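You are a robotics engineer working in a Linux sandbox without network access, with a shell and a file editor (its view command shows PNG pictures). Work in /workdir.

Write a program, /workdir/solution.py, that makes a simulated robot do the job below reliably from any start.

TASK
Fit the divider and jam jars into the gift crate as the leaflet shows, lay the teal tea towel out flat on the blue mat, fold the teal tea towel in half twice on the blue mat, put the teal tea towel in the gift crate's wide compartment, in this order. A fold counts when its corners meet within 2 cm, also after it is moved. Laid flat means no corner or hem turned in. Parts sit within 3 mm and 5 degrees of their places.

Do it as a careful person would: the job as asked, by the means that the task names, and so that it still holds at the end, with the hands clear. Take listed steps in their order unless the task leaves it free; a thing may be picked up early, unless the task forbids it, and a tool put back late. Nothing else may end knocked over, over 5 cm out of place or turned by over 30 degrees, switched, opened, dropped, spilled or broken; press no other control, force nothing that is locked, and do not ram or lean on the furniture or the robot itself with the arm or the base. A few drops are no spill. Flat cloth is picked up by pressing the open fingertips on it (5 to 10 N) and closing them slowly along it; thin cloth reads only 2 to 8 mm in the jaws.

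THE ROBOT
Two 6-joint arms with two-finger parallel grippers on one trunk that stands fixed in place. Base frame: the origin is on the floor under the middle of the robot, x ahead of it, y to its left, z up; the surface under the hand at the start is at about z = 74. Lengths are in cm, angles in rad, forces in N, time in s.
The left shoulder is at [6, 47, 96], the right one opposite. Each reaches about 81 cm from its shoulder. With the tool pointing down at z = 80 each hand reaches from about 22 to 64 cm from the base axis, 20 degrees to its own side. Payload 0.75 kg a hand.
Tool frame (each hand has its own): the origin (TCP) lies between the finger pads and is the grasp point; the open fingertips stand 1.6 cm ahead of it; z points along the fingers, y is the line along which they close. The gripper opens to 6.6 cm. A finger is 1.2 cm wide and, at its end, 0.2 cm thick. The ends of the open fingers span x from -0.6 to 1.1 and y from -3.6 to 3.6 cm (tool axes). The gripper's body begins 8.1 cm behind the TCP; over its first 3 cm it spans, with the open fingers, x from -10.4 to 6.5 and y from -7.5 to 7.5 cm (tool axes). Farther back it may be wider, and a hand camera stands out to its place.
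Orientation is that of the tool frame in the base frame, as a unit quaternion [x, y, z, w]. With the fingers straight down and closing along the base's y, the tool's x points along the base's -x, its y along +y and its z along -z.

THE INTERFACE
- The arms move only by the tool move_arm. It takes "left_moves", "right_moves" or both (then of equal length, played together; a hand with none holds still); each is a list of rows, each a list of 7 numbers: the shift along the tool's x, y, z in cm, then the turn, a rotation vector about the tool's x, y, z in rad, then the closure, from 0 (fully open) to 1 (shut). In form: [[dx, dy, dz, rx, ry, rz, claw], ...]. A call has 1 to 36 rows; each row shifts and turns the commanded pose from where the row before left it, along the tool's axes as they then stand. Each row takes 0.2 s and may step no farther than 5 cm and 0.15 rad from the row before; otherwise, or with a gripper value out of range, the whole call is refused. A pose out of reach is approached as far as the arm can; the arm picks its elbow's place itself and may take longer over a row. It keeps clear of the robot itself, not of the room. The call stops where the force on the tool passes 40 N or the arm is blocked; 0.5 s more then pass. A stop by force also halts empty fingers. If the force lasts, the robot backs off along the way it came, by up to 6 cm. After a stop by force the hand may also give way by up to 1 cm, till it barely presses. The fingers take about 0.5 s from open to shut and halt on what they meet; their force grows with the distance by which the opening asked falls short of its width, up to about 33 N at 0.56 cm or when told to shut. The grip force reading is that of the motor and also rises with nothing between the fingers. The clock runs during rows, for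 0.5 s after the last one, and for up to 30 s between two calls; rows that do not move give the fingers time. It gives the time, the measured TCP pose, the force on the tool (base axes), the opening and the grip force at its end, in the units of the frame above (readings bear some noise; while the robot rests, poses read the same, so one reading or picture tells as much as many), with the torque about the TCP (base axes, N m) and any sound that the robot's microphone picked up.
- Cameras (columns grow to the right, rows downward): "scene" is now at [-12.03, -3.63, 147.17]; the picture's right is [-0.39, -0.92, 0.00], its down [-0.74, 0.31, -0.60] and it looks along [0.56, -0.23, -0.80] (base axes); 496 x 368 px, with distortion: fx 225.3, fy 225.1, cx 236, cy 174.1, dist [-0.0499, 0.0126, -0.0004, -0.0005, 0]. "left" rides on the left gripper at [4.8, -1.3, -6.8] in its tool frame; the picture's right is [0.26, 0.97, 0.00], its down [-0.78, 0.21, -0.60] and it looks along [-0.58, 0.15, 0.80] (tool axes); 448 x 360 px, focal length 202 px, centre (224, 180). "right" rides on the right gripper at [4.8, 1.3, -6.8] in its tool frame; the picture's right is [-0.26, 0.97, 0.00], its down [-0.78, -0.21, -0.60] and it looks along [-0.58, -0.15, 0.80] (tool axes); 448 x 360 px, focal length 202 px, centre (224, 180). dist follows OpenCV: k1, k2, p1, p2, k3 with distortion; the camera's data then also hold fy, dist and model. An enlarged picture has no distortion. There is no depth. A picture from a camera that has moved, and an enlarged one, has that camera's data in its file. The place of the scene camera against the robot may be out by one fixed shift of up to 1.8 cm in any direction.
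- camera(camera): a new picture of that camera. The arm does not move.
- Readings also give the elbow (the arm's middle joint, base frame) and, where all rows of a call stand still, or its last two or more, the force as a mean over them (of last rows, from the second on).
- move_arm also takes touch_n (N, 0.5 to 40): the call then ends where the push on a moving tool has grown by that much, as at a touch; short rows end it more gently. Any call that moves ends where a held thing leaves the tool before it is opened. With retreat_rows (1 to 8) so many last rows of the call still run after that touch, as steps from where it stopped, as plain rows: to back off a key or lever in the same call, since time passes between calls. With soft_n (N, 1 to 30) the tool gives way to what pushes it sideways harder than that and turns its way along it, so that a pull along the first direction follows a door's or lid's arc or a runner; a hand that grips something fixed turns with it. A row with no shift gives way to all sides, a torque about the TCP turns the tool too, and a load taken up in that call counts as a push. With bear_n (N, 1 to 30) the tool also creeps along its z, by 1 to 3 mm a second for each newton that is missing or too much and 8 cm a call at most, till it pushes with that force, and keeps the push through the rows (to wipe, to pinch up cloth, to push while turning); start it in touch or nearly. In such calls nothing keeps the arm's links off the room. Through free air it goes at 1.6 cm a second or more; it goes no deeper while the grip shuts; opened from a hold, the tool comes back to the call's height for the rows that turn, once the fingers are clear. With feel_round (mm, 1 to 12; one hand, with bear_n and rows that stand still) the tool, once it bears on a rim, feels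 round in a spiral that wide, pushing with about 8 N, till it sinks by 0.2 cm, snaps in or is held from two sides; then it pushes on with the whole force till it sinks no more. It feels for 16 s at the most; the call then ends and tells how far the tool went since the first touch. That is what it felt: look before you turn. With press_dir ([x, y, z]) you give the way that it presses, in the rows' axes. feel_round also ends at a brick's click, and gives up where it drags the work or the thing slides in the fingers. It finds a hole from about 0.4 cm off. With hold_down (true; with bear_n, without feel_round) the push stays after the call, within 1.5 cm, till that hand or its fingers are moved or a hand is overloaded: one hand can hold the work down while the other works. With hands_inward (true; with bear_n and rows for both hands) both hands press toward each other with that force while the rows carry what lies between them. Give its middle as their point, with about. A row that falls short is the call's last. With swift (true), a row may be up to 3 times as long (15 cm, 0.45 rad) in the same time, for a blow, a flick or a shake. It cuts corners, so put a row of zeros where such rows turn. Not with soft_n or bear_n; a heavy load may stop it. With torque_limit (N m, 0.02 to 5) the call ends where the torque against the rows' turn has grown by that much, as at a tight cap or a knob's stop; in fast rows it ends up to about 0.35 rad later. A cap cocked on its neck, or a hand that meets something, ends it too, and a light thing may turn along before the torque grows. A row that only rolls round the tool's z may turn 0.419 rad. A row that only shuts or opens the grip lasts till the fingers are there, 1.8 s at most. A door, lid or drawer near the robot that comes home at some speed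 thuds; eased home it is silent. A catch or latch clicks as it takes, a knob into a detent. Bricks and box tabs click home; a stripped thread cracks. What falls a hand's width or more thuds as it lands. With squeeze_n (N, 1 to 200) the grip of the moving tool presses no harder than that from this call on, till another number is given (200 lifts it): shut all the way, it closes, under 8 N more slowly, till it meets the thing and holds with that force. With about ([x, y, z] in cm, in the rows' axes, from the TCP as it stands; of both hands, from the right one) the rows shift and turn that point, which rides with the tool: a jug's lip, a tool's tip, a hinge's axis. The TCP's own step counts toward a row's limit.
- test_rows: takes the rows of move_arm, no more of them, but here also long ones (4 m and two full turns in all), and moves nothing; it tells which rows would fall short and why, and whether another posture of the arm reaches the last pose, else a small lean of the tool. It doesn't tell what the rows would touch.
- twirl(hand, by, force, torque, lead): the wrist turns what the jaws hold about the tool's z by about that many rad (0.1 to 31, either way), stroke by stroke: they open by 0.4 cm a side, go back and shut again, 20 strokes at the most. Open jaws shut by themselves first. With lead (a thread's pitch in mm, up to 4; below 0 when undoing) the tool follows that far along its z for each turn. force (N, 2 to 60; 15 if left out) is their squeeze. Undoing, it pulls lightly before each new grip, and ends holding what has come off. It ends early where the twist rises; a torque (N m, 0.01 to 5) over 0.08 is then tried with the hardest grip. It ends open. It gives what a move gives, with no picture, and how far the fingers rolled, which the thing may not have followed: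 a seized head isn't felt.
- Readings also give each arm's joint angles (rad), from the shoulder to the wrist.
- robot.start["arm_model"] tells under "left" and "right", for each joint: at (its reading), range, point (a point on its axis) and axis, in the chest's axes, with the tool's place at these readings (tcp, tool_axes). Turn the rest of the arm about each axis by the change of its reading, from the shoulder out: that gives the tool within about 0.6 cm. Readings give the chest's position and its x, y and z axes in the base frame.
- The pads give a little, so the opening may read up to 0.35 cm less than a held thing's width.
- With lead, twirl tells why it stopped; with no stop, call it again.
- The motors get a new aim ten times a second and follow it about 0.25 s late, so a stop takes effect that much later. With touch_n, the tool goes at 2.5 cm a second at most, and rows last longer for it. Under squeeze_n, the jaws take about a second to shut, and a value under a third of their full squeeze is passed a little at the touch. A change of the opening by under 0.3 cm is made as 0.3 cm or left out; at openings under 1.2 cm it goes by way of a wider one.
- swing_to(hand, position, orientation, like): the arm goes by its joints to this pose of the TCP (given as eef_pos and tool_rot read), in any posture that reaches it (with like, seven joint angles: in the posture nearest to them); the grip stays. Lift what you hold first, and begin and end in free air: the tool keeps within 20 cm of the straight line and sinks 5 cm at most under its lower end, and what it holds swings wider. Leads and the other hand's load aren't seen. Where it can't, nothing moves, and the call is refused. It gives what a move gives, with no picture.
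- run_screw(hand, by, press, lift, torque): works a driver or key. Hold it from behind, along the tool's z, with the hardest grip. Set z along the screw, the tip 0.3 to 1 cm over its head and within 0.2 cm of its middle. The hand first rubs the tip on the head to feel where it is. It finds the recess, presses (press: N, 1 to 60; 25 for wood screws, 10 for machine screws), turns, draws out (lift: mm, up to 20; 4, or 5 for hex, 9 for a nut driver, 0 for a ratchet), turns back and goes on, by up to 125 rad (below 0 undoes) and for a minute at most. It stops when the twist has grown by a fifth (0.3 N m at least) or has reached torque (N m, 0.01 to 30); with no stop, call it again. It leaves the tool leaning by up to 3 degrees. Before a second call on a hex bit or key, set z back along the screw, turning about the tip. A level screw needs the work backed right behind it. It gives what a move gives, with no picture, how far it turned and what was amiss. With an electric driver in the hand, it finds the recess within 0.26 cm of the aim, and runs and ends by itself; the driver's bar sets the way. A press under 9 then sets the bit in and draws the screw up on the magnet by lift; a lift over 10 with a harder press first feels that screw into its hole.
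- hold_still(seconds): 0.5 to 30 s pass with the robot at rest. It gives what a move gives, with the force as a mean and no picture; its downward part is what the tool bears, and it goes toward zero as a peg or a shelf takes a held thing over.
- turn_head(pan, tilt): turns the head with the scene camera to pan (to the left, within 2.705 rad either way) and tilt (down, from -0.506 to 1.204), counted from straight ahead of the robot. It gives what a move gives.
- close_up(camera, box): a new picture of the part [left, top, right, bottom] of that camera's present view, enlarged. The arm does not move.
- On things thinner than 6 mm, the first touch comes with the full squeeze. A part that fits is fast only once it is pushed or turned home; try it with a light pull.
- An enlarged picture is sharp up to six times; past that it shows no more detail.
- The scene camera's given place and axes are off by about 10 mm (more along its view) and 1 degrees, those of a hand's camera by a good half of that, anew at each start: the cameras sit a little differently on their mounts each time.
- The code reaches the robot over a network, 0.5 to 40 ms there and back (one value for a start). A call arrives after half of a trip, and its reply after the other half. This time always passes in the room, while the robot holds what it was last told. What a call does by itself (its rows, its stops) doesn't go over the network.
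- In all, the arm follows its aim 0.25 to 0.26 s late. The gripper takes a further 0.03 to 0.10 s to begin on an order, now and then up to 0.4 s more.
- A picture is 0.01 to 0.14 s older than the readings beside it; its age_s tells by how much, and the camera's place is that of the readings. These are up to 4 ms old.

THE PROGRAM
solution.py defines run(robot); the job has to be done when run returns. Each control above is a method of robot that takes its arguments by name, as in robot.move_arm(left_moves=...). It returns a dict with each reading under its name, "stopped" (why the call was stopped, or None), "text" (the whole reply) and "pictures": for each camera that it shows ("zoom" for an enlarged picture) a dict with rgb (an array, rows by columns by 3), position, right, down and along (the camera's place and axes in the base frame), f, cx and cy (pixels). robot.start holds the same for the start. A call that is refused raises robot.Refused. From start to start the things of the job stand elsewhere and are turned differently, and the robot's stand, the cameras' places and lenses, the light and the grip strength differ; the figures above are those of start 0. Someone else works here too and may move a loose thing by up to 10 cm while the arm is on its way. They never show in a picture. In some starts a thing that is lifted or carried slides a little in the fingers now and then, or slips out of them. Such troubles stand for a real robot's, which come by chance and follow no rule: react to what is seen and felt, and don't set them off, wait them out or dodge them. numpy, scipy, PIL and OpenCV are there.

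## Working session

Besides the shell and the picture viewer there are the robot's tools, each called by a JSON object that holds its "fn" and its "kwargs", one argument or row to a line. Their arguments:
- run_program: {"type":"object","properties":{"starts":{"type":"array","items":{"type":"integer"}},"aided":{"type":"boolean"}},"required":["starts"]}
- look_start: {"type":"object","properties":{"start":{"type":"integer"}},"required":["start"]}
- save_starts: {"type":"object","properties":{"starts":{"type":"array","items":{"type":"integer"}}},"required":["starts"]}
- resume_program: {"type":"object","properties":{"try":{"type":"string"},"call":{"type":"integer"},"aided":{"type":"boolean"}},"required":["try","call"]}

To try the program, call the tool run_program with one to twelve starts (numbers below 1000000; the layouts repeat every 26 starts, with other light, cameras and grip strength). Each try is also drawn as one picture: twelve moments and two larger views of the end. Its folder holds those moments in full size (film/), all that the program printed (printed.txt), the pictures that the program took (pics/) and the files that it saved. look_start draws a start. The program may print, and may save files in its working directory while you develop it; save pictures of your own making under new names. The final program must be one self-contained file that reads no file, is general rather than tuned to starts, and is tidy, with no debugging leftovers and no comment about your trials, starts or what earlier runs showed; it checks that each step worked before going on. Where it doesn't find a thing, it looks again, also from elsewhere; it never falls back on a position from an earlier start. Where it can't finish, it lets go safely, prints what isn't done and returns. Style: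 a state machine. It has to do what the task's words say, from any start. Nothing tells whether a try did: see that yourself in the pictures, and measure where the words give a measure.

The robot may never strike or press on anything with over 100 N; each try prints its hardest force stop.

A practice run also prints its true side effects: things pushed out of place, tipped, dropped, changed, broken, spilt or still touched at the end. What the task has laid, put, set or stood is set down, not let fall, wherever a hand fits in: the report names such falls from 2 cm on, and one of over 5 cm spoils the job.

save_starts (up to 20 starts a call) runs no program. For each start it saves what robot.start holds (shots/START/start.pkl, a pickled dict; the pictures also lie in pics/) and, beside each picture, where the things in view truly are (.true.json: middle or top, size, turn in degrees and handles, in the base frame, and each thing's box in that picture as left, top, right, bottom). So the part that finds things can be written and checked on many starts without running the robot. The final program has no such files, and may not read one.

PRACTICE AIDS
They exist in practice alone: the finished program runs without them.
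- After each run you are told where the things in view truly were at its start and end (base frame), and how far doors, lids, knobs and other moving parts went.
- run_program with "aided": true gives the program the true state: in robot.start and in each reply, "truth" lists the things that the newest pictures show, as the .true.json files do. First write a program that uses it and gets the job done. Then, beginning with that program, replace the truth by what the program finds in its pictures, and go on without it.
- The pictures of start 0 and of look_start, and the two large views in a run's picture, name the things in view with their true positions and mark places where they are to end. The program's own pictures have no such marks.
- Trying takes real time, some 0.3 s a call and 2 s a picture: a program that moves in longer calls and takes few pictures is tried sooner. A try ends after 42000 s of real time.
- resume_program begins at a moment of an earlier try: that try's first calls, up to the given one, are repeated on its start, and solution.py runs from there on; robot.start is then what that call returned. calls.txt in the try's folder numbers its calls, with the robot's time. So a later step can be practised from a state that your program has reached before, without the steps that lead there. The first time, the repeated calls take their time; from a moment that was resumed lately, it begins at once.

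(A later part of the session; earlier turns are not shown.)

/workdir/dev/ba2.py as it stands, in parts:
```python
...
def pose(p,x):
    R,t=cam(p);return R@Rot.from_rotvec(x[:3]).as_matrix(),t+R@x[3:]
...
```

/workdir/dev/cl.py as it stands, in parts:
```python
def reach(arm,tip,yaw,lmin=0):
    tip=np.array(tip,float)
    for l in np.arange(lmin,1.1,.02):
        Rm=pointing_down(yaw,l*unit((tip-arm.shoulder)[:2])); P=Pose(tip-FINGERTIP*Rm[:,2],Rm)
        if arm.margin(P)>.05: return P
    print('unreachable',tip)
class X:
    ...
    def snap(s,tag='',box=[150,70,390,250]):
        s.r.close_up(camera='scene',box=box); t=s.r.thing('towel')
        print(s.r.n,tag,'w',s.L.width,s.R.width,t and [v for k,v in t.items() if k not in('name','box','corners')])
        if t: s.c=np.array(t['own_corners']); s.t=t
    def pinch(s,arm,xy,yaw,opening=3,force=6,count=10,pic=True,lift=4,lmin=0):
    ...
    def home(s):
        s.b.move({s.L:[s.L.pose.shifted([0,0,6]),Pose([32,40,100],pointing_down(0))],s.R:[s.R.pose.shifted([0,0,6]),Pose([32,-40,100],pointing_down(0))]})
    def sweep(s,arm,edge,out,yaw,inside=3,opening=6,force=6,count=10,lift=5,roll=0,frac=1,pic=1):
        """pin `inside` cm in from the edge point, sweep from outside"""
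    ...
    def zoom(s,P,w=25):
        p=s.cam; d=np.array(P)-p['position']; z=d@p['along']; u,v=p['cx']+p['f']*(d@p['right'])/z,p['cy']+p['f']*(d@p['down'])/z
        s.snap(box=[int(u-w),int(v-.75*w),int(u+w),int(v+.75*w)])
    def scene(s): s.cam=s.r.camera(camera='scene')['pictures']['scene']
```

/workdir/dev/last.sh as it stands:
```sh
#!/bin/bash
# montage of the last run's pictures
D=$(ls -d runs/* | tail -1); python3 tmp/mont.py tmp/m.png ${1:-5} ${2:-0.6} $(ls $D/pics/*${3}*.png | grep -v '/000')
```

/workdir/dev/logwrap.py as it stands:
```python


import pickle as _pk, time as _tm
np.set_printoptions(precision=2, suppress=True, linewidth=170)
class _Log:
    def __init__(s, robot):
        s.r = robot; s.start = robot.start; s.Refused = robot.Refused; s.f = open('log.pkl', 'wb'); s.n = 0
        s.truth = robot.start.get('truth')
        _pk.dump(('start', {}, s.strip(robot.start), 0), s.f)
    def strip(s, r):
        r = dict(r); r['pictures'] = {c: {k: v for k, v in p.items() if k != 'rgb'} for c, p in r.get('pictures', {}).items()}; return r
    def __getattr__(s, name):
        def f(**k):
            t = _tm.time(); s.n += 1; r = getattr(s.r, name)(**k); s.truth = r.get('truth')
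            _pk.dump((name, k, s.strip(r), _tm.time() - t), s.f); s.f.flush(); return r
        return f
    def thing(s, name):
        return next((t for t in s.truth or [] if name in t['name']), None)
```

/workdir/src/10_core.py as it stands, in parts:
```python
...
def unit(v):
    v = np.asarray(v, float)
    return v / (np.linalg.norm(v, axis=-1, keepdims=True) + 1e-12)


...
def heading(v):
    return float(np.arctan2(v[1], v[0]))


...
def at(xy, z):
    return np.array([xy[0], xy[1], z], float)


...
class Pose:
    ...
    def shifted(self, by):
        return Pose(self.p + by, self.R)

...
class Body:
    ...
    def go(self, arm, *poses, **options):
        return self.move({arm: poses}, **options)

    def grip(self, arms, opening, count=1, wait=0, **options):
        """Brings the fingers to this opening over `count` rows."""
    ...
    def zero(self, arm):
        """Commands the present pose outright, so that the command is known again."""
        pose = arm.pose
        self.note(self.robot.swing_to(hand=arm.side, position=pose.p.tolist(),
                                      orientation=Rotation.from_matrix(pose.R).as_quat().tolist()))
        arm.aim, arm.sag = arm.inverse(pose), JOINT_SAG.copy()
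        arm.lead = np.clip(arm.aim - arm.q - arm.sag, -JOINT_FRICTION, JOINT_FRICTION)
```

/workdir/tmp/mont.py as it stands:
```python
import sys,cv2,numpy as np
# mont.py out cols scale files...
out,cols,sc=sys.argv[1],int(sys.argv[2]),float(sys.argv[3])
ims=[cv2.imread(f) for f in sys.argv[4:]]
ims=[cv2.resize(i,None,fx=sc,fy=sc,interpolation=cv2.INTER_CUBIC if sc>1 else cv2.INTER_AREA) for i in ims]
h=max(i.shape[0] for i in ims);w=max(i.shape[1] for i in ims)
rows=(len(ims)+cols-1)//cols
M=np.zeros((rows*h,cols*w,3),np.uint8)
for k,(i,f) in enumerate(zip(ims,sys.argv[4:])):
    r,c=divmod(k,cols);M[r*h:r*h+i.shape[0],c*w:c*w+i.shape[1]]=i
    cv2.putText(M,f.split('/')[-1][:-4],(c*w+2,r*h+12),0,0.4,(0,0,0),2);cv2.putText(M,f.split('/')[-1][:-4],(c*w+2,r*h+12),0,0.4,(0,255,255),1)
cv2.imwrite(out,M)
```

View /workdir/start0/pics/000_scene.png

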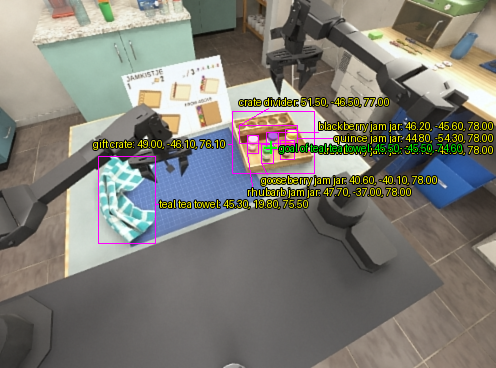

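```bash
cd /workdir; cat runs/012_start0/printed.txt; cat runs/013_start0/printed.txt; ls runs/012_start0 runs/012_start0/pics; cat shots/0/pics/*scene.true.json | python3 -m json.tool --compact | head -c 5000
```

```text
3  w 4.03 3.96 [[46.2, -7.0, 74.1], 75.4, [[61.3, 15.4, 74.6], [28.1, 14.5, 74.1], [31.8, -30.2, 74.1], [64.8, -28.2, 74.1]], 0.98]
touch [ 0.13 -0.13  0.09] [ 1.4 -0.9  1.4] stopped in row 7 (left hand): the force on the tool changed  bear [ 0.22 -0.22  0.08] [-7.4  7.1 12.1] shut [ 0.5  -0.47  0.03] [-12.   10.1  11.9] w 0.22 lift [ 0.27 -0.36  0.07] w 0.22
touch [0.11 0.01 0.  ] [-3.3 -1.6  1. ] stopped in row 7 (right hand): the force on the tool changed bear [ 0.29  0.1  -0.05] [-12.8  -6.8  12.9] shut [ 0.53  0.19 -0.04] [-10.1  -4.5  10.4] w 0.22 lift [0.25 0.14 0.  ] w 0.22
23 None w 0.22 0.22 [[47.0, -6.0, 78.4], 86.7, [[55.1, 17.6, 74.3], [39.1, 16.0, 74.1], [40.5, -29.2, 74.1], [57.5, -27.9, 74.1]], 0.51]
25 None w 0.22 0.22 [[36.1, -6.3, 85.1], 93.8, [[36.0, 16.9, 77.4], [33.6, 15.3, 79.4], [35.1, -29.4, 79.5], [36.6, -28.2, 77.4]], 0.15]
27 None w 0.22 0.22 [[44.2, -6.1, 74.8], 78.7, [[35.9, 17.0, 74.8], [37.7, 15.7, 74.4], [37.5, -29.1, 74.2], [37.3, -28.6, 74.1]], 0.46]
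29 None w 0.22 0.22 [[45.4, -6.1, 74.5], 77.2, [[37.3, 17.1, 75.1], [39.2, 15.8, 74.7], [39.0, -29.3, 74.2], [38.5, -28.7, 74.1]], 0.47]
32 released w 4.03 4.03 [[45.5, -6.0, 74.4], 77.2, [[37.2, 17.0, 74.7], [39.1, 15.8, 74.4], [38.9, -29.1, 74.2], [38.3, -28.6, 74.1]], 0.49]
touch [-0.03  0.11  0.12] [-10.6 -11.5   1. ] stopped in row 7 (right hand): the force on the tool changed bear [0.11 0.28 0.06] [-15.1 -15.4   7. ] shut [0.42 0.49 0.03] [-7.9 -9.   8.4] w 0.47 lift [-0.46 -0.1   1.72] w 0.22
42  w 4.03 0.22 [[45.5, -5.8, 74.5], 77.8, [[37.6, 16.4, 74.8], [39.1, 14.4, 74.3], [38.3, -26.6, 74.3], [38.4, -27.4, 74.1]], 0.46]
44  w 4.03 0.22 [[44.3, -5.9, 77.1], 87.9, [[38.0, 16.5, 74.2], [36.2, 7.3, 74.2], [34.3, -18.4, 74.1], [38.4, -27.4, 74.1]], 0.38]
46  w 4.03 0.18 [[45.7, -6.8, 83.9], 99.8, [[48.2, 6.1, 74.1], [38.7, -3.6, 77.6], [39.7, -8.9, 77.1], [46.3, -19.2, 74.1]], 0.16]
48  w 4.03 0.18 [[47.8, -14.8, 75.2], 77.7, [[49.2, 4.0, 74.3], [37.6, -8.4, 74.9], [40.5, -10.6, 74.1], [46.1, -19.8, 74.1]], 0.28]
51 released w 4.03 4.0 [[47.8, -18.7, 75.2], 78.4, [[51.1, 0.0, 74.2], [38.2, -11.7, 75.4], [40.9, -13.1, 74.1], [45.1, -23.0, 74.1]], 0.29]
4  w 4.03 3.96 [[46.2, -7.0, 74.1], 75.4, [[61.3, 15.4, 74.6], [28.1, 14.5, 74.1], [31.8, -30.2, 74.1], [64.8, -28.2, 74.1]], 0.98]
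bear [ 0.06 -0.12  0.  ] shut [ 2.65  0.03 -0.07] w 0.0 lift w 0.0
13  w 4.03 0.0 [[46.0, -7.0, 74.1], 75.3, [[61.3, 15.6, 74.6], [28.1, 14.5, 74.1], [31.3, -30.2, 74.1], [64.2, -28.6, 74.1]], 0.99]
17  w 4.03 5.0 [[46.0, -7.0, 74.1], 75.3, [[61.3, 15.6, 74.6], [28.1, 14.5, 74.1], [31.3, -30.2, 74.1], [64.2, -28.6, 74.1]], 0.99]
bear [ 0.25  0.14 -0.04] shut [ 2.91  0.54 -0.06] w 0.22 lift w 0.22
26  w 4.03 0.22 [[45.8, -7.1, 74.6], 80.3, [[61.3, 15.8, 74.5], [27.8, 13.8, 74.1], [30.0, -28.3, 75.4], [63.4, -28.9, 74.1]], 0.94]
30  w 4.03 5.04 [[45.7, -7.0, 74.1], 75.8, [[61.3, 15.8, 74.5], [27.8, 14.0, 74.1], [30.2, -29.4, 74.1], [63.4, -28.9, 74.1]], 0.96]
bear [ 0.21  0.29 -0.06] shut [ 2.86  0.63 -0.06] w 0.4 lift w 0.22
39  w 4.03 0.22 [[45.7, -7.1, 74.5], 79.8, [[61.2, 15.9, 74.4], [27.7, 12.8, 74.1], [29.9, -29.3, 74.1], [63.1, -28.7, 74.1]], 0.93]
43  w 4.03 5.04 [[45.6, -7.0, 74.2], 76.3, [[61.3, 15.9, 74.4], [27.7, 13.1, 74.1], [30.0, -29.4, 74.1], [63.1, -28.7, 74.1]], 0.96]
bear [ 0.11  0.06 -0.17] shut [ 3.06  0.4  -0.36] w 0.54 lift w 0.14
52  w 4.03 0.14 [[45.7, -7.1, 74.4], 80.2, [[61.3, 15.8, 74.4], [27.7, 13.3, 74.1], [31.9, -29.4, 78.9], [63.3, -28.7, 74.1]], 0.95]
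56  w 4.03 5.04 [[45.6, -7.1, 74.2], 75.8, [[61.3, 15.8, 74.4], [27.7, 13.3, 74.1], [30.3, -29.3, 74.1], [63.3, -28.7, 74.1]], 0.96]
bear [ 0.07  0.   -0.18] shut [ 3.    0.42 -0.34] w 0.29 lift w 0.11
65  w 4.03 0.11 [[45.6, -7.2, 74.6], 80.4, [[61.1, 15.9, 74.3], [27.6, 12.5, 74.1], [29.5, -28.4, 74.1], [63.0, -28.8, 74.1]], 0.94]
69  w 4.03 5.0 [[45.5, -7.2, 74.2], 77.0, [[61.1, 15.9, 74.3], [27.6, 12.5, 74.1], [29.6, -28.4, 74.1], [63.0, -28.9, 74.1]], 0.95]
runs/012_start0:
calls.txt
film
film.png
log.pkl
pics
printed.txt
solution.py

runs/012_start0/pics:
093_zoom.json
093_zoom.png
096_zoom.json
096_zoom.png
102_left.json
102_left.png
105_left.json
105_left.png
107_left.json
107_left.png
113_right.json
113_right.png
116_right.json
116_right.png
118_right.json
118_right.png
120_zoom.json
120_zoom.png
122_zoom.json
122_zoom.png
125_zoom.json
125_zoom.png
127_zoom.json
127_zoom.png
130_zoom.json
130_zoom.png
136_right.json
136_right.png
139_right.json
139_right.png
141_right.json
141_right.png
142_zoom.json
142_zoom.png
144_zoom.json
144_zoom.png
146_zoom.json
146_zoom.png
149_zoom.json
149_zoom.png
152_zoom.json
152_zoom.png
{"time_s":0.0,"things":[{"name":"crate divider","centre":[51.5,-46.5,77.0],"size":[1.2,26.8,4.8],"yaw":170.0,"tilt":0,"foot_top_z":[74.6,79.4],"box":[239,125,297,143]},{"name":"strawberry jam jar","centre":[39.1,-49.0,78.0],"size":[4.6,4.6,6.8],"yaw":170.0,"tilt":0,"foot_top_z":[74.6,81.4],"box":[280,140,294,159]},{"name":"quince jam jar","centre":[44.8,-54.3,78.0],"size":[4.6,4.6,6.8],"yaw":170.0,"tilt":0,"foot_top_z":[74.6,81.4],"box":[285,129,297,145]},{"name":"gooseberry jam jar","centre":[40.6,-40.1,78.0],"size":[4.6,4.6,6.8],"yaw":170.0,"tilt":0,"foot_top_z":[74.6,81.4],"box":[261,144,273,163]},{"name":"rhubarb jam jar","centre":[47.7,-37.0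,78.0],"size":[4.6,4.6,6.8],"yaw":170.0,"tilt":0,"foot_top_z":[74.6,81.4],"box":[247,135,258,153]},{"name":"blackberry jam jar","centre":[46.2,-45.6,78.0],"size":[4.6,4.6,6.8],"yaw":170.0,"tilt":0,"foot_top_z":[74.6,81.4],"box":[266,132,278,149]},{"name":"teal tea towel","centre":[45.3,19.8,75.5],"corners":[[25.1,19.1,75.4],[27.9,12.3,75.8],[56.1,5.2,74.1],[67.8,21.8,74.1]],"top_z":79.4,"own_corners":[[56.1,5.2,74.1],[66.2,19.0,74.1],[25.9,18.1,74.1],[34.6,8.8,74.1]],"lies_open":0.37,"box":[98,156,155,243]},{"name":"blue mat","top":[45.0,-7.0,74.0],"size":[52.0,42.0],"yaw":-90.0},{"name":"gift crate's wide compartment","top":[45.5,-45.5,74.6],"size":[21.0,27.0],"yaw":170.0},{"name":"gift crate","centre":[49.0,-46.1,76.1],"size":[29.5,28.4,4.2],"yaw":170.0,"tilt":0,"foot_top_z":[74.0,78.2],"box":[232,111,314,173]}]}
```

```bash
cd /workdir; cat > dev/e9.py <<'E'
def run(robot):
    x=X(robot); b=x.b; L,R=b.arms
    for a in b.arms: b.zero(a)
    x.scene()
    for inside,roll in((3,.1),(4,.1),(2,.2),(3,.2),(4,0)):
        x.snap(); c=x.c[:,:2]
        u=unit(c[0]+c[1]-c[2]-c[3]); n=np.array([u[1],-u[0]]); e=(c[2]+c[3])/2+7.5*n
        x.sweep(R,e,-u,heading(n),inside=inside,roll=roll,lift=4); 
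        b.go(R,x.held.shifted(at(u*4,12)),step=1.5); x.zoom(at(e,80),30)
        b.go(R,x.held.shifted([0,0,4]),x.held.shifted([0,-.5,1]),step=1); b.grip([R],5,count=3); b.go(R,x.held.shifted([0,0,10]))
    x.snap()
E
cat > dev/mk.sh <<'E'
#!/bin/bash
cd /workdir; cat src/10_core.py dev/logwrap.py dev/cl.py dev/$1.py > solution.py
E
chmod +x dev/mk.sh; dev/mk.sh e9
```

```text
(no output)
```

{"fn": "resume_program", "kwargs": {
  "try": "runs/012_start0",
  "call": 107,
  "aided": true
}}

```text
start 0: the program ran to its end; ended at 245 s after 74 calls; force stops 1, the hardest at 43 N; side effects: none; picture: runs/014_start0/film.png
truly, at the start (base frame, cm): crate divider middle [51.5, -46.5, 77.0], turned 170.0 degrees; strawberry jam jar middle [39.1, -49.0, 78.0], turned 170.0 degrees; quince jam jar middle [44.8, -54.3, 78.0], turned 170.0 degrees; gooseberry jam jar middle [40.6, -40.1, 78.0], turned 170.0 degrees; rhubarb jam jar middle [47.7, -37.0, 78.0], turned 170.0 degrees; blackberry jam jar middle [46.2, -45.6, 78.0], turned 170.0 degrees; teal tea towel middle [45.3, 19.8, 75.5], its own corners [[56.1, 5.2, 74.1], [66.2, 19.0, 74.1], [25.9, 18.1, 74.1], [34.6, 8.8, 74.1]], 37% lying open; blue mat top [45.0, -7.0, 74.0], turned -90.0 degrees; gift crate's wide compartment top [45.5, -45.5, 74.6], turned 170.0 degrees; gift crate middle [49.0, -46.1, 76.1], turned 170.0 degrees
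truly, at the end (base frame, cm): crate divider middle [55.8, -34.3, 77.2], turned 175.0 degrees; strawberry jam jar middle [43.8, -39.8, 78.1], turned -180.0 degrees; quince jam jar middle [49.8, -44.1, 78.0], turned 179.0 degrees; gooseberry jam jar middle [41.9, -31.2, 78.2], turned -171.0 degrees; rhubarb jam jar middle [52.2, -29.6, 78.2], turned -178.0 degrees; blackberry jam jar middle [50.6, -35.9, 78.1], turned 179.0 degrees; teal tea towel middle [45.7, -4.4, 74.4], its own corners [[37.2, 17.8, 74.7], [39.1, 16.6, 74.4], [39.4, -26.0, 74.2], [38.9, -25.4, 74.1]], 46% lying open; blue mat top [45.0, -7.0, 74.0], turned -90.0 degrees; gift crate's wide compartment top [49.8, -33.6, 74.7], turned 175.0 degrees; gift crate middle [53.3, -33.9, 76.3], turned 175.0 degrees; jam gift leaflet middle [78.8, -15.3, 87.3], turned -88.0 degrees
4  w 4.03 4.03 [[45.5, -6.0, 74.4], 77.2, [[37.2, 17.0, 74.7], [39.1, 15.8, 74.4], [38.9, -29.1, 74.2], [38.3, -28.6, 74.1]], 0.49]
bear [0.25 0.1  2.28] shut [0.36 2.41 1.24] w 0.79 lift w 0.79
14  w 4.03 1.12 [[45.5, -5.9, 74.4], 77.2, [[37.2, 17.0, 74.7], [39.1, 15.8, 74.4], [39.1, -29.1, 74.1], [38.6, -28.3, 74.1]], 0.49]
18  w 4.03 5.0 [[45.5, -5.9, 74.4], 77.2, [[37.2, 17.0, 74.7], [39.1, 15.8, 74.4], [39.1, -29.1, 74.2], [38.6, -28.3, 74.1]], 0.49]
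bear [0.14 0.13 0.58] shut [0.42 2.36 0.41] w 0.79 lift w 0.68
28  w 4.03 0.76 [[45.6, -5.9, 74.4], 77.2, [[37.2, 17.0, 74.7], [39.1, 15.8, 74.4], [39.1, -29.0, 74.1], [38.6, -28.3, 74.1]], 0.49]
32  w 4.03 5.0 [[45.6, -5.9, 74.4], 77.2, [[37.2, 17.0, 74.7], [39.1, 15.8, 74.4], [39.2, -29.0, 74.2], [38.7, -28.3, 74.1]], 0.49]
bear [0.2  0.08 0.63] shut [0.26 2.93 0.09] w 0.0 lift w 0.0
42  w 4.03 0.0 [[45.6, -5.9, 74.4], 77.2, [[37.2, 17.0, 74.7], [39.1, 15.8, 74.4], [39.2, -29.0, 74.2], [38.7, -28.2, 74.1]], 0.49]
46  w 4.03 5.0 [[45.6, -5.9, 74.4], 77.2, [[37.2, 17.0, 74.7], [39.1, 15.8, 74.4], [39.2, -28.8, 74.2], [38.7, -28.1, 74.1]], 0.49]
bear [0.3  0.14 0.66] shut [0.29 3.16 0.09] w 0.0 lift w 0.0
56  w 4.03 0.0 [[45.6, -5.9, 74.4], 77.2, [[37.2, 17.0, 74.7], [39.1, 15.8, 74.4], [39.2, -28.8, 74.2], [38.7, -28.1, 74.1]], 0.49]
60  w 4.03 4.97 [[45.7, -5.4, 74.4], 77.3, [[37.2, 17.0, 74.7], [39.1, 15.8, 74.4], [39.2, -27.7, 74.2], [38.8, -27.0, 74.1]], 0.48]
bear [1.4  0.11 2.92] shut [1.42 2.58 1.01] w 0.0 lift w 0.0
70  w 4.03 0.0 [[45.6, -5.4, 74.4], 77.3, [[37.2, 17.0, 74.7], [39.1, 15.8, 74.4], [39.1, -27.7, 74.2], [38.6, -27.1, 74.1]], 0.48]
74  w 4.03 5.04 [[45.7, -4.4, 74.4], 77.5, [[37.2, 17.8, 74.7], [39.1, 16.6, 74.4], [39.4, -26.0, 74.2], [38.9, -25.4, 74.1]], 0.46]
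```

```bash
cd /workdir; cat > dev/e9.py <<'E'
def run(robot):
    x=X(robot); b=x.b; L,R=b.arms
    for a in b.arms: b.zero(a)
    x.scene()
    for inside,roll in((3.5,.1),(4,.1),(3,.2),(4,.2),(4,0)):
        x.snap(); c=x.c[:,:2]
        u=-unit(c[0]+c[1]-c[2]-c[3]); n=np.array([-u[1],u[0]]); e=(c[0]+c[1])/2+7.5*n
        x.sweep(L,e,-u,heading(n),inside=inside,roll=roll,lift=4); 
        b.go(L,x.held.shifted(at(u*4,12)),step=1.5); x.zoom(at(e,80),30)
        b.go(L,x.held.shifted([0,0,4]),x.held.shifted([0,1,1]),step=1); b.grip([L],5,count=3); b.go(L,x.held.shifted([0,0,10]))
    x.snap()
E
dev/mk.sh e9
```

```text
(no output)
```

{"fn": "resume_program", "kwargs": {
  "try": "runs/012_start0",
  "call": 107,
  "aided": true
}}

```text
start 0: the program ran to its end; ended at 248 s after 74 calls; force stops 0; side effects: none; picture: runs/015_start0/film.png
truly, at the start (base frame, cm): crate divider middle [51.5, -46.5, 77.0], turned 170.0 degrees; strawberry jam jar middle [39.1, -49.0, 78.0], turned 170.0 degrees; quince jam jar middle [44.8, -54.3, 78.0], turned 170.0 degrees; gooseberry jam jar middle [40.6, -40.1, 78.0], turned 170.0 degrees; rhubarb jam jar middle [47.7, -37.0, 78.0], turned 170.0 degrees; blackberry jam jar middle [46.2, -45.6, 78.0], turned 170.0 degrees; teal tea towel middle [45.3, 19.8, 75.5], its own corners [[56.1, 5.2, 74.1], [66.2, 19.0, 74.1], [25.9, 18.1, 74.1], [34.6, 8.8, 74.1]], 37% lying open; blue mat top [45.0, -7.0, 74.0], turned -90.0 degrees; gift crate's wide compartment top [45.5, -45.5, 74.6], turned 170.0 degrees; gift crate middle [49.0, -46.1, 76.1], turned 170.0 degrees
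truly, at the end (base frame, cm): crate divider middle [51.5, -46.5, 77.0], turned 170.0 degrees; strawberry jam jar middle [39.1, -49.0, 78.0], turned 170.0 degrees; quince jam jar middle [44.8, -54.3, 78.0], turned 170.0 degrees; gooseberry jam jar middle [40.6, -40.1, 78.0], turned 170.0 degrees; rhubarb jam jar middle [47.7, -37.0, 78.0], turned 170.0 degrees; blackberry jam jar middle [46.2, -45.6, 78.0], turned 170.0 degrees; teal tea towel middle [45.8, -5.9, 74.4], its own corners [[38.6, 17.2, 74.9], [42.2, 15.6, 74.4], [38.6, -28.7, 74.2], [38.1, -28.2, 74.1]], 49% lying open; blue mat top [45.0, -7.0, 74.0], turned -90.0 degrees; gift crate's wide compartment top [45.5, -45.5, 74.6], turned 170.0 degrees; gift crate middle [49.0, -46.1, 76.1], turned 170.0 degrees; jam gift leaflet middle [78.0, -15.4, 87.3], turned -90.0 degrees
4  w 4.03 4.03 [[45.5, -6.0, 74.4], 77.2, [[37.2, 17.0, 74.7], [39.1, 15.8, 74.4], [38.9, -29.1, 74.2], [38.3, -28.6, 74.1]], 0.49]
bear [ 0.13  0.12 -0.12] shut [ 0.87 -2.95 -0.04] w 0.72 lift w 0.25
14  w 0.25 4.03 [[45.3, -6.9, 76.5], 87.4, [[36.8, 10.5, 86.1], [39.2, 10.4, 87.1], [38.9, -29.1, 74.2], [38.3, -28.6, 74.1]], 0.42]
18  w 5.04 4.03 [[45.5, -6.1, 74.4], 77.3, [[37.6, 16.9, 74.7], [39.5, 16.1, 74.6], [38.9, -29.1, 74.2], [38.3, -28.6, 74.1]], 0.49]
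bear [-0.09  0.07  0.22] shut [ 0.51 -2.97 -0.2 ] w 0.4 lift w 0.29
28  w 0.29 4.03 [[45.5, -7.1, 76.8], 88.7, [[40.0, 4.9, 88.7], [40.3, 5.3, 87.9], [38.9, -29.1, 74.2], [38.3, -28.6, 74.1]], 0.41]
32  w 5.0 4.03 [[45.7, -6.1, 74.4], 77.3, [[37.9, 17.2, 74.7], [39.7, 16.2, 74.5], [38.9, -29.1, 74.2], [38.3, -28.6, 74.1]], 0.49]
bear [-0.27 -0.09  0.29] shut [ 0.36 -3.51 -0.19] w 0.47 lift w 0.22
42  w 0.22 4.03 [[45.5, -6.8, 76.6], 87.3, [[37.7, 11.2, 86.6], [39.3, 11.0, 87.0], [38.9, -29.1, 74.2], [38.3, -28.6, 74.1]], 0.43]
46  w 5.04 4.03 [[45.7, -6.1, 74.3], 77.3, [[38.5, 17.1, 74.5], [39.9, 16.3, 74.5], [38.9, -29.1, 74.2], [38.3, -28.6, 74.1]], 0.49]
bear [ 0.06 -0.1  -0.07] shut [ 0.61 -3.39 -0.39] w 0.25 lift w 0.25
56  w 0.25 4.03 [[45.5, -7.0, 76.9], 89.3, [[39.2, 6.8, 87.3], [41.5, 6.0, 89.3], [38.9, -29.1, 74.2], [38.3, -28.6, 74.1]], 0.42]
60  w 5.04 4.03 [[45.6, -6.1, 74.3], 77.2, [[38.3, 17.1, 74.6], [39.4, 16.3, 74.6], [38.9, -29.1, 74.2], [38.3, -28.6, 74.1]], 0.49]
bear [ 0.23 -0.17  0.08] shut [ 0.72 -2.88  0.07] w 0.5 lift w 0.18
70  w 0.18 4.03 [[45.7, -6.4, 75.8], 87.7, [[38.5, 17.2, 74.5], [41.8, 12.4, 85.4], [38.6, -28.7, 74.2], [38.1, -28.2, 74.1]], 0.47]
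74  w 4.97 4.03 [[45.8, -5.9, 74.4], 77.1, [[38.6, 17.2, 74.9], [42.2, 15.6, 74.4], [38.6, -28.7, 74.2], [38.1, -28.2, 74.1]], 0.49]
```

```bash
cd /workdir; dev/last.sh 5 0.6
```

```text
(no output)
```

View /workdir/tmp/m.png

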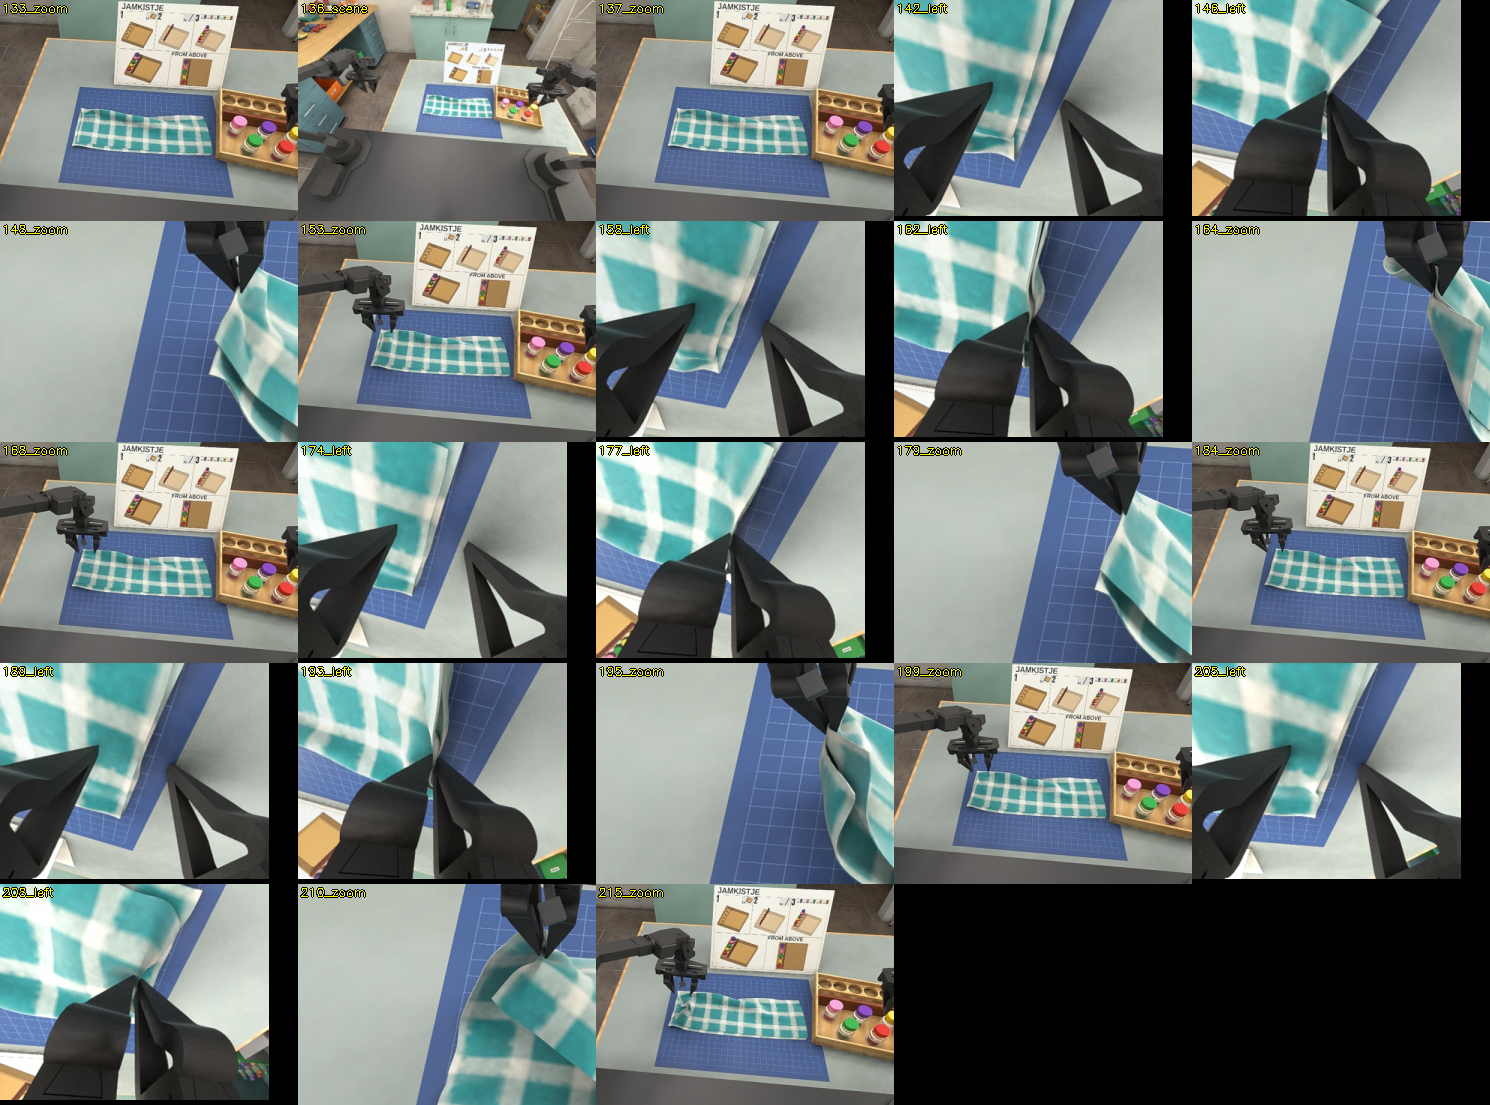

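```bash
cd /workdir; cat > dev/e10.py <<'E'
def run(robot):
    x=X(robot); b=x.b; L,R=b.arms
    for a in b.arms: b.zero(a)
    x.scene()
    x.snap(); c=x.c[:,:2]
    u=-unit(c[0]+c[1]-c[2]-c[3]); n=np.array([-u[1],u[0]]); e=(c[0]+c[1])/2+7.5*n
    x.sweep(L,e,-u,heading(n),inside=3.5,roll=.15,lift=4)
    P=lambda X,y,z: reach(L,[X,y,z],0)
    b.go(L,P(44,14,84),P(40,18,94),P(38,22,98),step=2); x.snap('up')
    c=x.c[:,:2]; e=(c[2]+c[3])/2
    u=unit(L.pose.p[:2]-[7.5,0]-e); print(e,u)
    X0=e[0]+7.5
    b.go(L,P(X0,e[1]+18,96),P(X0,e[1]+9,90),P(X0,e[1]+3,82),step=2); x.snap('over'); x.r.camera(camera='left')
    b.go(L,P(X0,e[1]+1.5,76),step=1); x.snap('down');x.r.camera(camera='left'); x.zoom([X0,e[1]+10,75],35)
    b.grip([L],4,count=3); x.r.camera(camera='left')
    b.go(L,L.pose.shifted([0,-2,4]),step=1)
    x.home(); x.snap('released'); x.zoom([X0,e[1]+10,75],35)
    c=x.c[:,:2]; e=c.mean(0)+[7.5,0]
    x.sweep(R,e,[0,-1],0,inside=3.5,roll=.15,lift=4)
    b.go(R,x.held.shifted([0,2,12]),step=1.5); x.zoom(at(e,80),35)
    b.go(R,x.held.shifted([0,0,28]),step=1.5); x.snap('hang')
    P=lambda X,y,z: reach(R,[X,y,z],0)
    b.go(R,P(45,0,100),P(45,0,96),P(45,-6,90),P(45,-18,78),P(45,-20,76),step=1.5); x.snap('laid')
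    b.grip([R],3,count=3); x.home(); x.snap('released'); x.zoom([45,-10,75],35)
E
dev/mk.sh e10
```

```text
(no output)
```

{"fn": "resume_program", "kwargs": {
  "try": "runs/012_start0",
  "call": 107,
  "aided": true
}}

```text
start 0: the program ran to its end; ended at 213 s after 45 calls; force stops 0; side effects: none; picture: runs/016_start0/film.png
truly, at the start (base frame, cm): crate divider middle [51.5, -46.5, 77.0], turned 170.0 degrees; strawberry jam jar middle [39.1, -49.0, 78.0], turned 170.0 degrees; quince jam jar middle [44.8, -54.3, 78.0], turned 170.0 degrees; gooseberry jam jar middle [40.6, -40.1, 78.0], turned 170.0 degrees; rhubarb jam jar middle [47.7, -37.0, 78.0], turned 170.0 degrees; blackberry jam jar middle [46.2, -45.6, 78.0], turned 170.0 degrees; teal tea towel middle [45.3, 19.8, 75.5], its own corners [[56.1, 5.2, 74.1], [66.2, 19.0, 74.1], [25.9, 18.1, 74.1], [34.6, 8.8, 74.1]], 37% lying open; blue mat top [45.0, -7.0, 74.0], turned -90.0 degrees; gift crate's wide compartment top [45.5, -45.5, 74.6], turned 170.0 degrees; gift crate middle [49.0, -46.1, 76.1], turned 170.0 degrees
truly, at the end (base frame, cm): crate divider middle [51.5, -46.5, 77.0], turned 170.0 degrees; strawberry jam jar middle [39.1, -49.0, 78.0], turned 170.0 degrees; quince jam jar middle [44.8, -54.3, 78.0], turned 170.0 degrees; gooseberry jam jar middle [40.6, -40.1, 78.0], turned 170.0 degrees; rhubarb jam jar middle [47.7, -37.0, 78.0], turned 170.0 degrees; blackberry jam jar middle [46.2, -45.6, 78.0], turned 170.0 degrees; teal tea towel middle [43.3, -5.1, 74.9], its own corners [[47.5, -14.7, 74.3], [47.5, -14.9, 74.1], [35.5, -7.3, 74.3], [35.0, -7.4, 74.1]], 27% lying open; blue mat top [45.0, -7.0, 74.0], turned -90.0 degrees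; gift crate's wide compartment top [45.5, -45.5, 74.6], turned 170.0 degrees; gift crate middle [49.0, -46.1, 76.1], turned 170.0 degrees
4  w 4.03 4.03 [[45.5, -6.0, 74.4], 77.2, [[37.2, 17.0, 74.7], [39.1, 15.8, 74.4], [38.9, -29.1, 74.2], [38.3, -28.6, 74.1]], 0.49]
bear [ 0.05  0.22 -0.1 ] shut [ 0.77 -3.02 -0.27] w 0.76 lift w 0.22
14 up w 0.22 4.03 [[38.2, 11.9, 81.3], 99.1, [[29.2, 20.4, 97.8], [31.2, 21.2, 99.0], [35.2, -8.5, 74.3], [34.7, -8.5, 74.1]], 0.35]
[34.95 -8.5 ] [-0.16  0.99]
16 over w 0.22 4.03 [[40.6, 2.9, 75.6], 83.3, [[41.7, -7.9, 76.8], [41.0, -7.9, 79.2], [35.2, -8.5, 74.3], [34.7, -8.5, 74.1]], 0.25]
19 down w 0.22 4.03 [[40.5, 2.8, 74.8], 77.6, [[39.8, -8.0, 74.2], [38.5, -6.9, 74.7], [35.1, -8.3, 74.2], [34.7, -8.3, 74.1]], 0.26]
21  w 0.22 4.03 [[40.5, 2.8, 74.8], 77.6, [[39.8, -8.0, 74.2], [38.5, -6.9, 74.7], [35.1, -8.3, 74.2], [34.7, -8.3, 74.1]], 0.26]
26 released w 4.0 4.03 [[40.5, 2.7, 74.8], 77.6, [[39.8, -8.1, 74.2], [38.4, -6.5, 74.9], [35.1, -8.3, 74.2], [34.6, -8.3, 74.1]], 0.26]
27  w 4.0 4.03 [[40.5, 2.7, 74.8], 77.6, [[39.8, -8.1, 74.2], [38.4, -6.5, 74.9], [35.1, -8.3, 74.2], [34.6, -8.3, 74.1]], 0.26]
bear [ 0.05  0.14 -0.14] shut [ 0.79  3.4  -0.22] w 0.43 lift w 0.29
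37  w 4.0 0.29 [[40.4, 3.5, 76.7], 87.6, [[42.7, -7.6, 80.7], [42.3, -7.1, 80.8], [35.4, -7.3, 74.2], [35.0, -7.3, 74.1]], 0.23]
39 hang w 4.0 0.29 [[41.2, -2.4, 84.3], 104.4, [[44.3, -9.5, 98.7], [44.5, -10.2, 97.9], [35.5, -7.4, 74.2], [35.0, -7.4, 74.1]], 0.17]
41 laid w 4.0 0.22 [[43.3, -5.1, 75.0], 78.4, [[47.5, -14.7, 74.3], [47.5, -14.9, 74.1], [35.5, -7.3, 74.3], [35.0, -7.4, 74.1]], 0.26]
44 released w 4.0 3.02 [[43.3, -5.1, 74.9], 78.3, [[47.5, -14.7, 74.3], [47.5, -14.9, 74.1], [35.5, -7.3, 74.3], [35.0, -7.4, 74.1]], 0.27]
45  w 4.0 3.02 [[43.3, -5.1, 74.9], 78.3, [[47.5, -14.7, 74.3], [47.5, -14.9, 74.1], [35.5, -7.3, 74.3], [35.0, -7.4, 74.1]], 0.27]
```

```bash
cd /workdir; dev/last.sh 5 0.6
```

```text
(no output)
```

View /workdir/tmp/m.png

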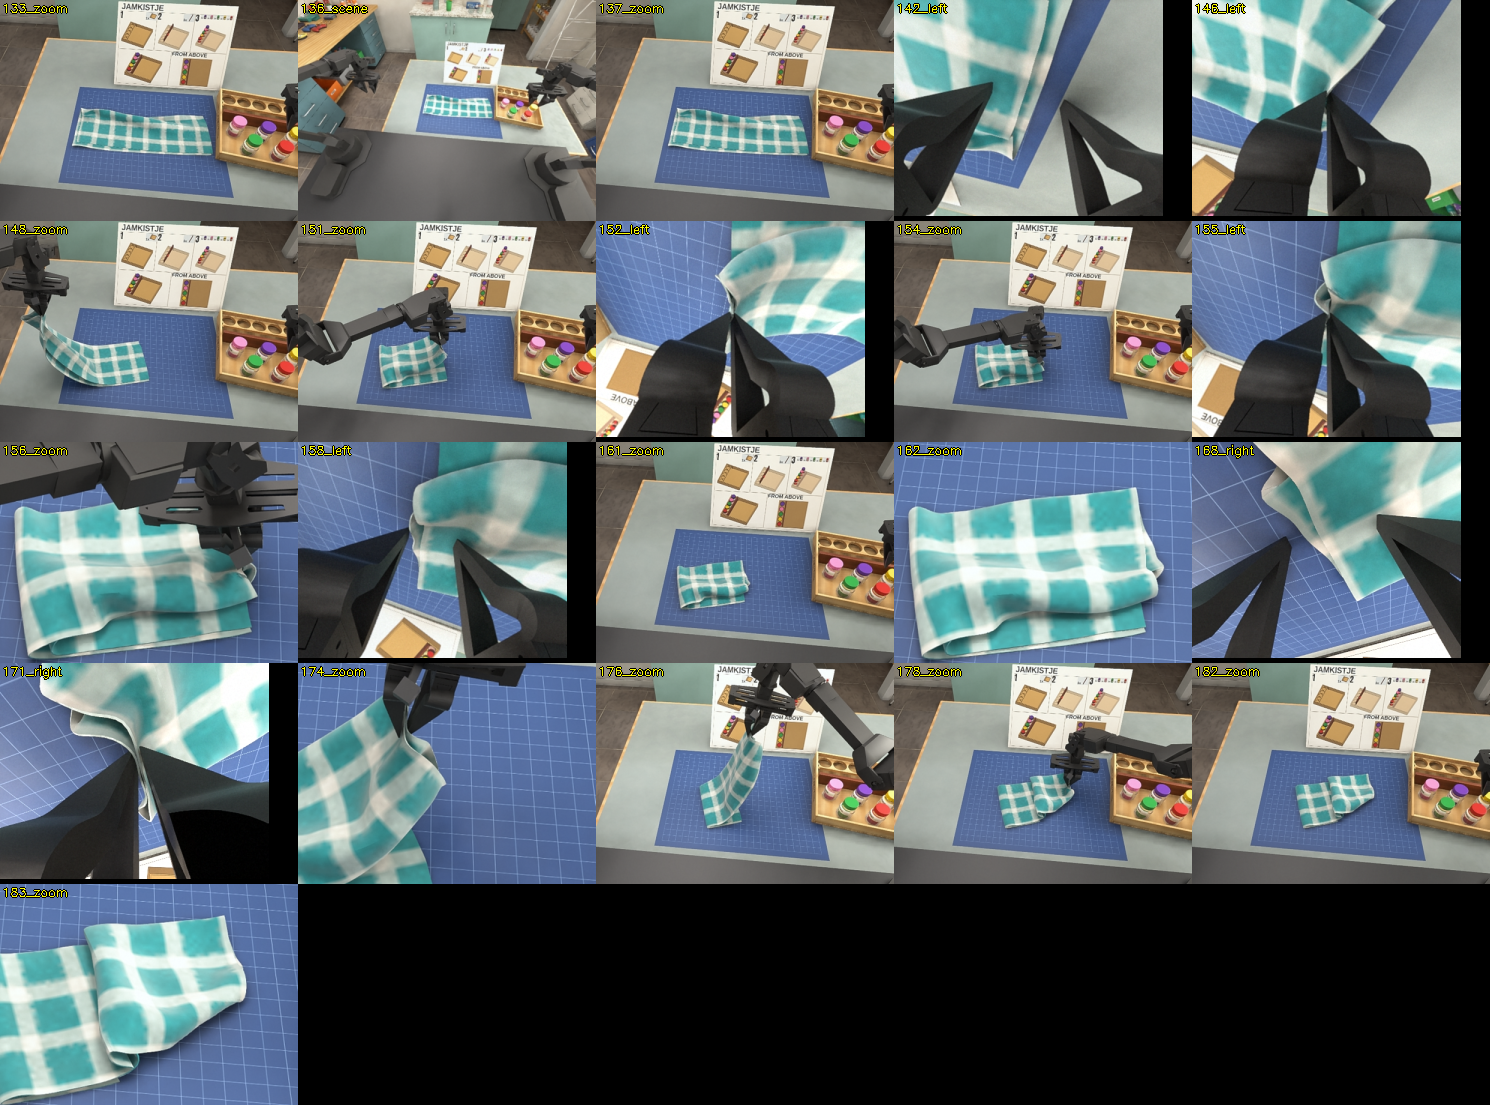

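```bash
cd /workdir; cat > dev/e11.py <<'E'
def run(robot):
    x=X(robot); b=x.b; L,R=b.arms
    for a in b.arms: b.zero(a)
    x.scene()
    for k,(mode,force,count,roll) in enumerate((('p',10,25,0),('p',3,25,0),('p',18,25,0),('s',8,25,.1),('s',8,25,0))):
        m=np.array([44,-16+5*k])
        if mode=='p': x.pinch(R,m,0,opening=6.6,force=force,count=count,lift=2,pic=False); H=reach(R,at(m,74.2),0)
        else: x.sweep(R,m,[0,-1],0,inside=3.3,opening=6.6,force=force,count=count,roll=roll,lift=2,pic=0); H=x.held
        x.zoom(at(m-[4,0],76),18)
        b.go(R,H.shifted([0,0,7]),step=1.5); x.zoom(at(m-[4,0],77),18); x.r.camera(camera='right')
        b.go(R,H.shifted([0,0,1]),step=1); b.grip([R],6.6,count=3); b.go(R,H.shifted([0,0,10]))
    x.snap()
E
dev/mk.sh e11
```

```text
(no output)
```

{"fn": "resume_program", "kwargs": {
  "try": "runs/012_start0",
  "call": 107,
  "aided": true
}}

```text
start 0: the program ran to its end; ended at 257 s after 69 calls; force stops 0; side effects: none; picture: runs/017_start0/film.png
truly, at the start (base frame, cm): crate divider middle [51.5, -46.5, 77.0], turned 170.0 degrees; strawberry jam jar middle [39.1, -49.0, 78.0], turned 170.0 degrees; quince jam jar middle [44.8, -54.3, 78.0], turned 170.0 degrees; gooseberry jam jar middle [40.6, -40.1, 78.0], turned 170.0 degrees; rhubarb jam jar middle [47.7, -37.0, 78.0], turned 170.0 degrees; blackberry jam jar middle [46.2, -45.6, 78.0], turned 170.0 degrees; teal tea towel middle [45.3, 19.8, 75.5], its own corners [[56.1, 5.2, 74.1], [66.2, 19.0, 74.1], [25.9, 18.1, 74.1], [34.6, 8.8, 74.1]], 37% lying open; blue mat top [45.0, -7.0, 74.0], turned -90.0 degrees; gift crate's wide compartment top [45.5, -45.5, 74.6], turned 170.0 degrees; gift crate middle [49.0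, -46.1, 76.1], turned 170.0 degrees
truly, at the end (base frame, cm): crate divider middle [51.5, -46.5, 77.0], turned 170.0 degrees; strawberry jam jar middle [39.1, -49.0, 78.0], turned 170.0 degrees; quince jam jar middle [44.8, -54.3, 78.0], turned 170.0 degrees; gooseberry jam jar middle [40.6, -40.1, 78.0], turned 170.0 degrees; rhubarb jam jar middle [47.7, -37.0, 78.0], turned 170.0 degrees; blackberry jam jar middle [46.2, -45.6, 78.0], turned 170.0 degrees; teal tea towel middle [45.0, -6.9, 74.7], its own corners [[35.1, 13.6, 74.2], [36.5, 5.2, 74.3], [38.7, -25.3, 74.3], [39.1, -26.0, 74.1]], 42% lying open; blue mat top [45.0, -7.0, 74.0], turned -90.0 degrees; gift crate middle [49.0, -46.1, 76.1], turned 170.0 degrees
touch [0.17 0.31 0.05] [-1.8 -3.7  1.1] stopped in row 7 (right hand): the force on the tool changed bear [0.38 0.51 0.01] [-12.7  -9.7  15.5] shut [0.65 0.84 0.03] [-3.4 -2.7 12.7] w 0.4 lift [0.24 0.35 0.98] w 0.29
10  w 4.03 0.29 [[45.9, -7.2, 74.6], 77.7, [[38.1, 14.9, 74.7], [39.7, 13.0, 74.3], [38.6, -26.5, 74.3], [39.5, -27.8, 74.1]], 0.43]
12  w 4.03 0.29 [[45.9, -8.1, 76.1], 83.2, [[38.5, 13.5, 74.6], [39.7, 10.9, 74.4], [39.5, -24.4, 74.3], [40.2, -25.5, 74.1]], 0.39]
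touch [0.18 0.06 0.08] [-4.5 -3.9  3.1] stopped in row 8 (right hand): the force on the tool changed bear [0.28 0.14 0.06] [-7.6 -6.7 10.1] shut [0.44 0.14 0.09] [-6.  -5.9  7.2] w 1.12 lift [-0.1  -0.01  2.02] w 0.86
23  w 4.03 0.86 [[46.0, -9.3, 74.9], 78.2, [[38.5, 12.1, 74.1], [38.4, 6.9, 74.4], [40.0, -27.3, 74.2], [40.5, -27.8, 74.1]], 0.41]
25  w 4.03 0.86 [[45.7, -9.6, 75.6], 82.9, [[38.5, 12.1, 74.1], [37.3, 4.0, 74.2], [40.0, -27.3, 74.2], [40.5, -27.8, 74.1]], 0.39]
touch [-0.15 -0.05  0.72] [11.4 12.3 -1.9] stopped in row 3 (right hand): the force on the tool changed bear [-0.07  0.03  0.07] [-12.1 -13.8  11.1] shut [0.78 0.7  0.02] [-5.6 -6.6 21.3] w 0.36 lift [0.4  0.42 0.05] w 0.25
36  w 4.03 0.25 [[46.0, -9.3, 74.8], 78.4, [[37.8, 10.6, 74.3], [36.9, 0.1, 75.0], [40.0, -27.2, 74.3], [40.5, -27.8, 74.1]], 0.38]
38  w 4.03 0.25 [[45.5, -10.2, 75.9], 81.6, [[38.1, 8.6, 74.1], [36.7, -2.0, 74.2], [40.0, -27.4, 74.3], [40.6, -28.0, 74.1]], 0.35]
bear [0.27 0.3  0.54] shut [ 1.25  3.69 -0.07] w 0.5 lift w 0.0
49  w 4.03 0.0 [[46.5, -7.1, 74.7], 77.7, [[40.2, 15.5, 74.2], [38.1, 5.9, 74.5], [39.5, -26.6, 74.3], [40.0, -27.3, 74.1]], 0.43]
51  w 4.03 0.0 [[46.5, -7.1, 74.7], 77.7, [[40.2, 15.5, 74.2], [38.1, 5.9, 74.5], [39.5, -26.6, 74.3], [40.0, -27.3, 74.1]], 0.43]
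bear [0.42 0.59 0.99] shut [1.16 1.72 0.79] w 4.46 lift w 0.14
62  w 4.03 0.14 [[46.9, -4.8, 74.6], 77.6, [[42.4, 19.4, 74.1], [40.3, 11.3, 74.3], [38.7, -25.1, 74.3], [39.1, -25.9, 74.1]], 0.46]
64  w 4.03 0.14 [[46.0, -5.1, 75.0], 80.3, [[40.7, 18.7, 74.1], [39.4, 9.9, 74.3], [38.7, -25.1, 74.3], [39.1, -25.9, 74.1]], 0.44]
69  w 4.03 6.59 [[45.0, -6.9, 74.7], 78.4, [[35.1, 13.6, 74.2], [36.5, 5.2, 74.3], [38.7, -25.3, 74.3], [39.1, -26.0, 74.1]], 0.42]
```

```bash
cd /workdir; dev/last.sh 6 0.5
```

```text
(no output)
```

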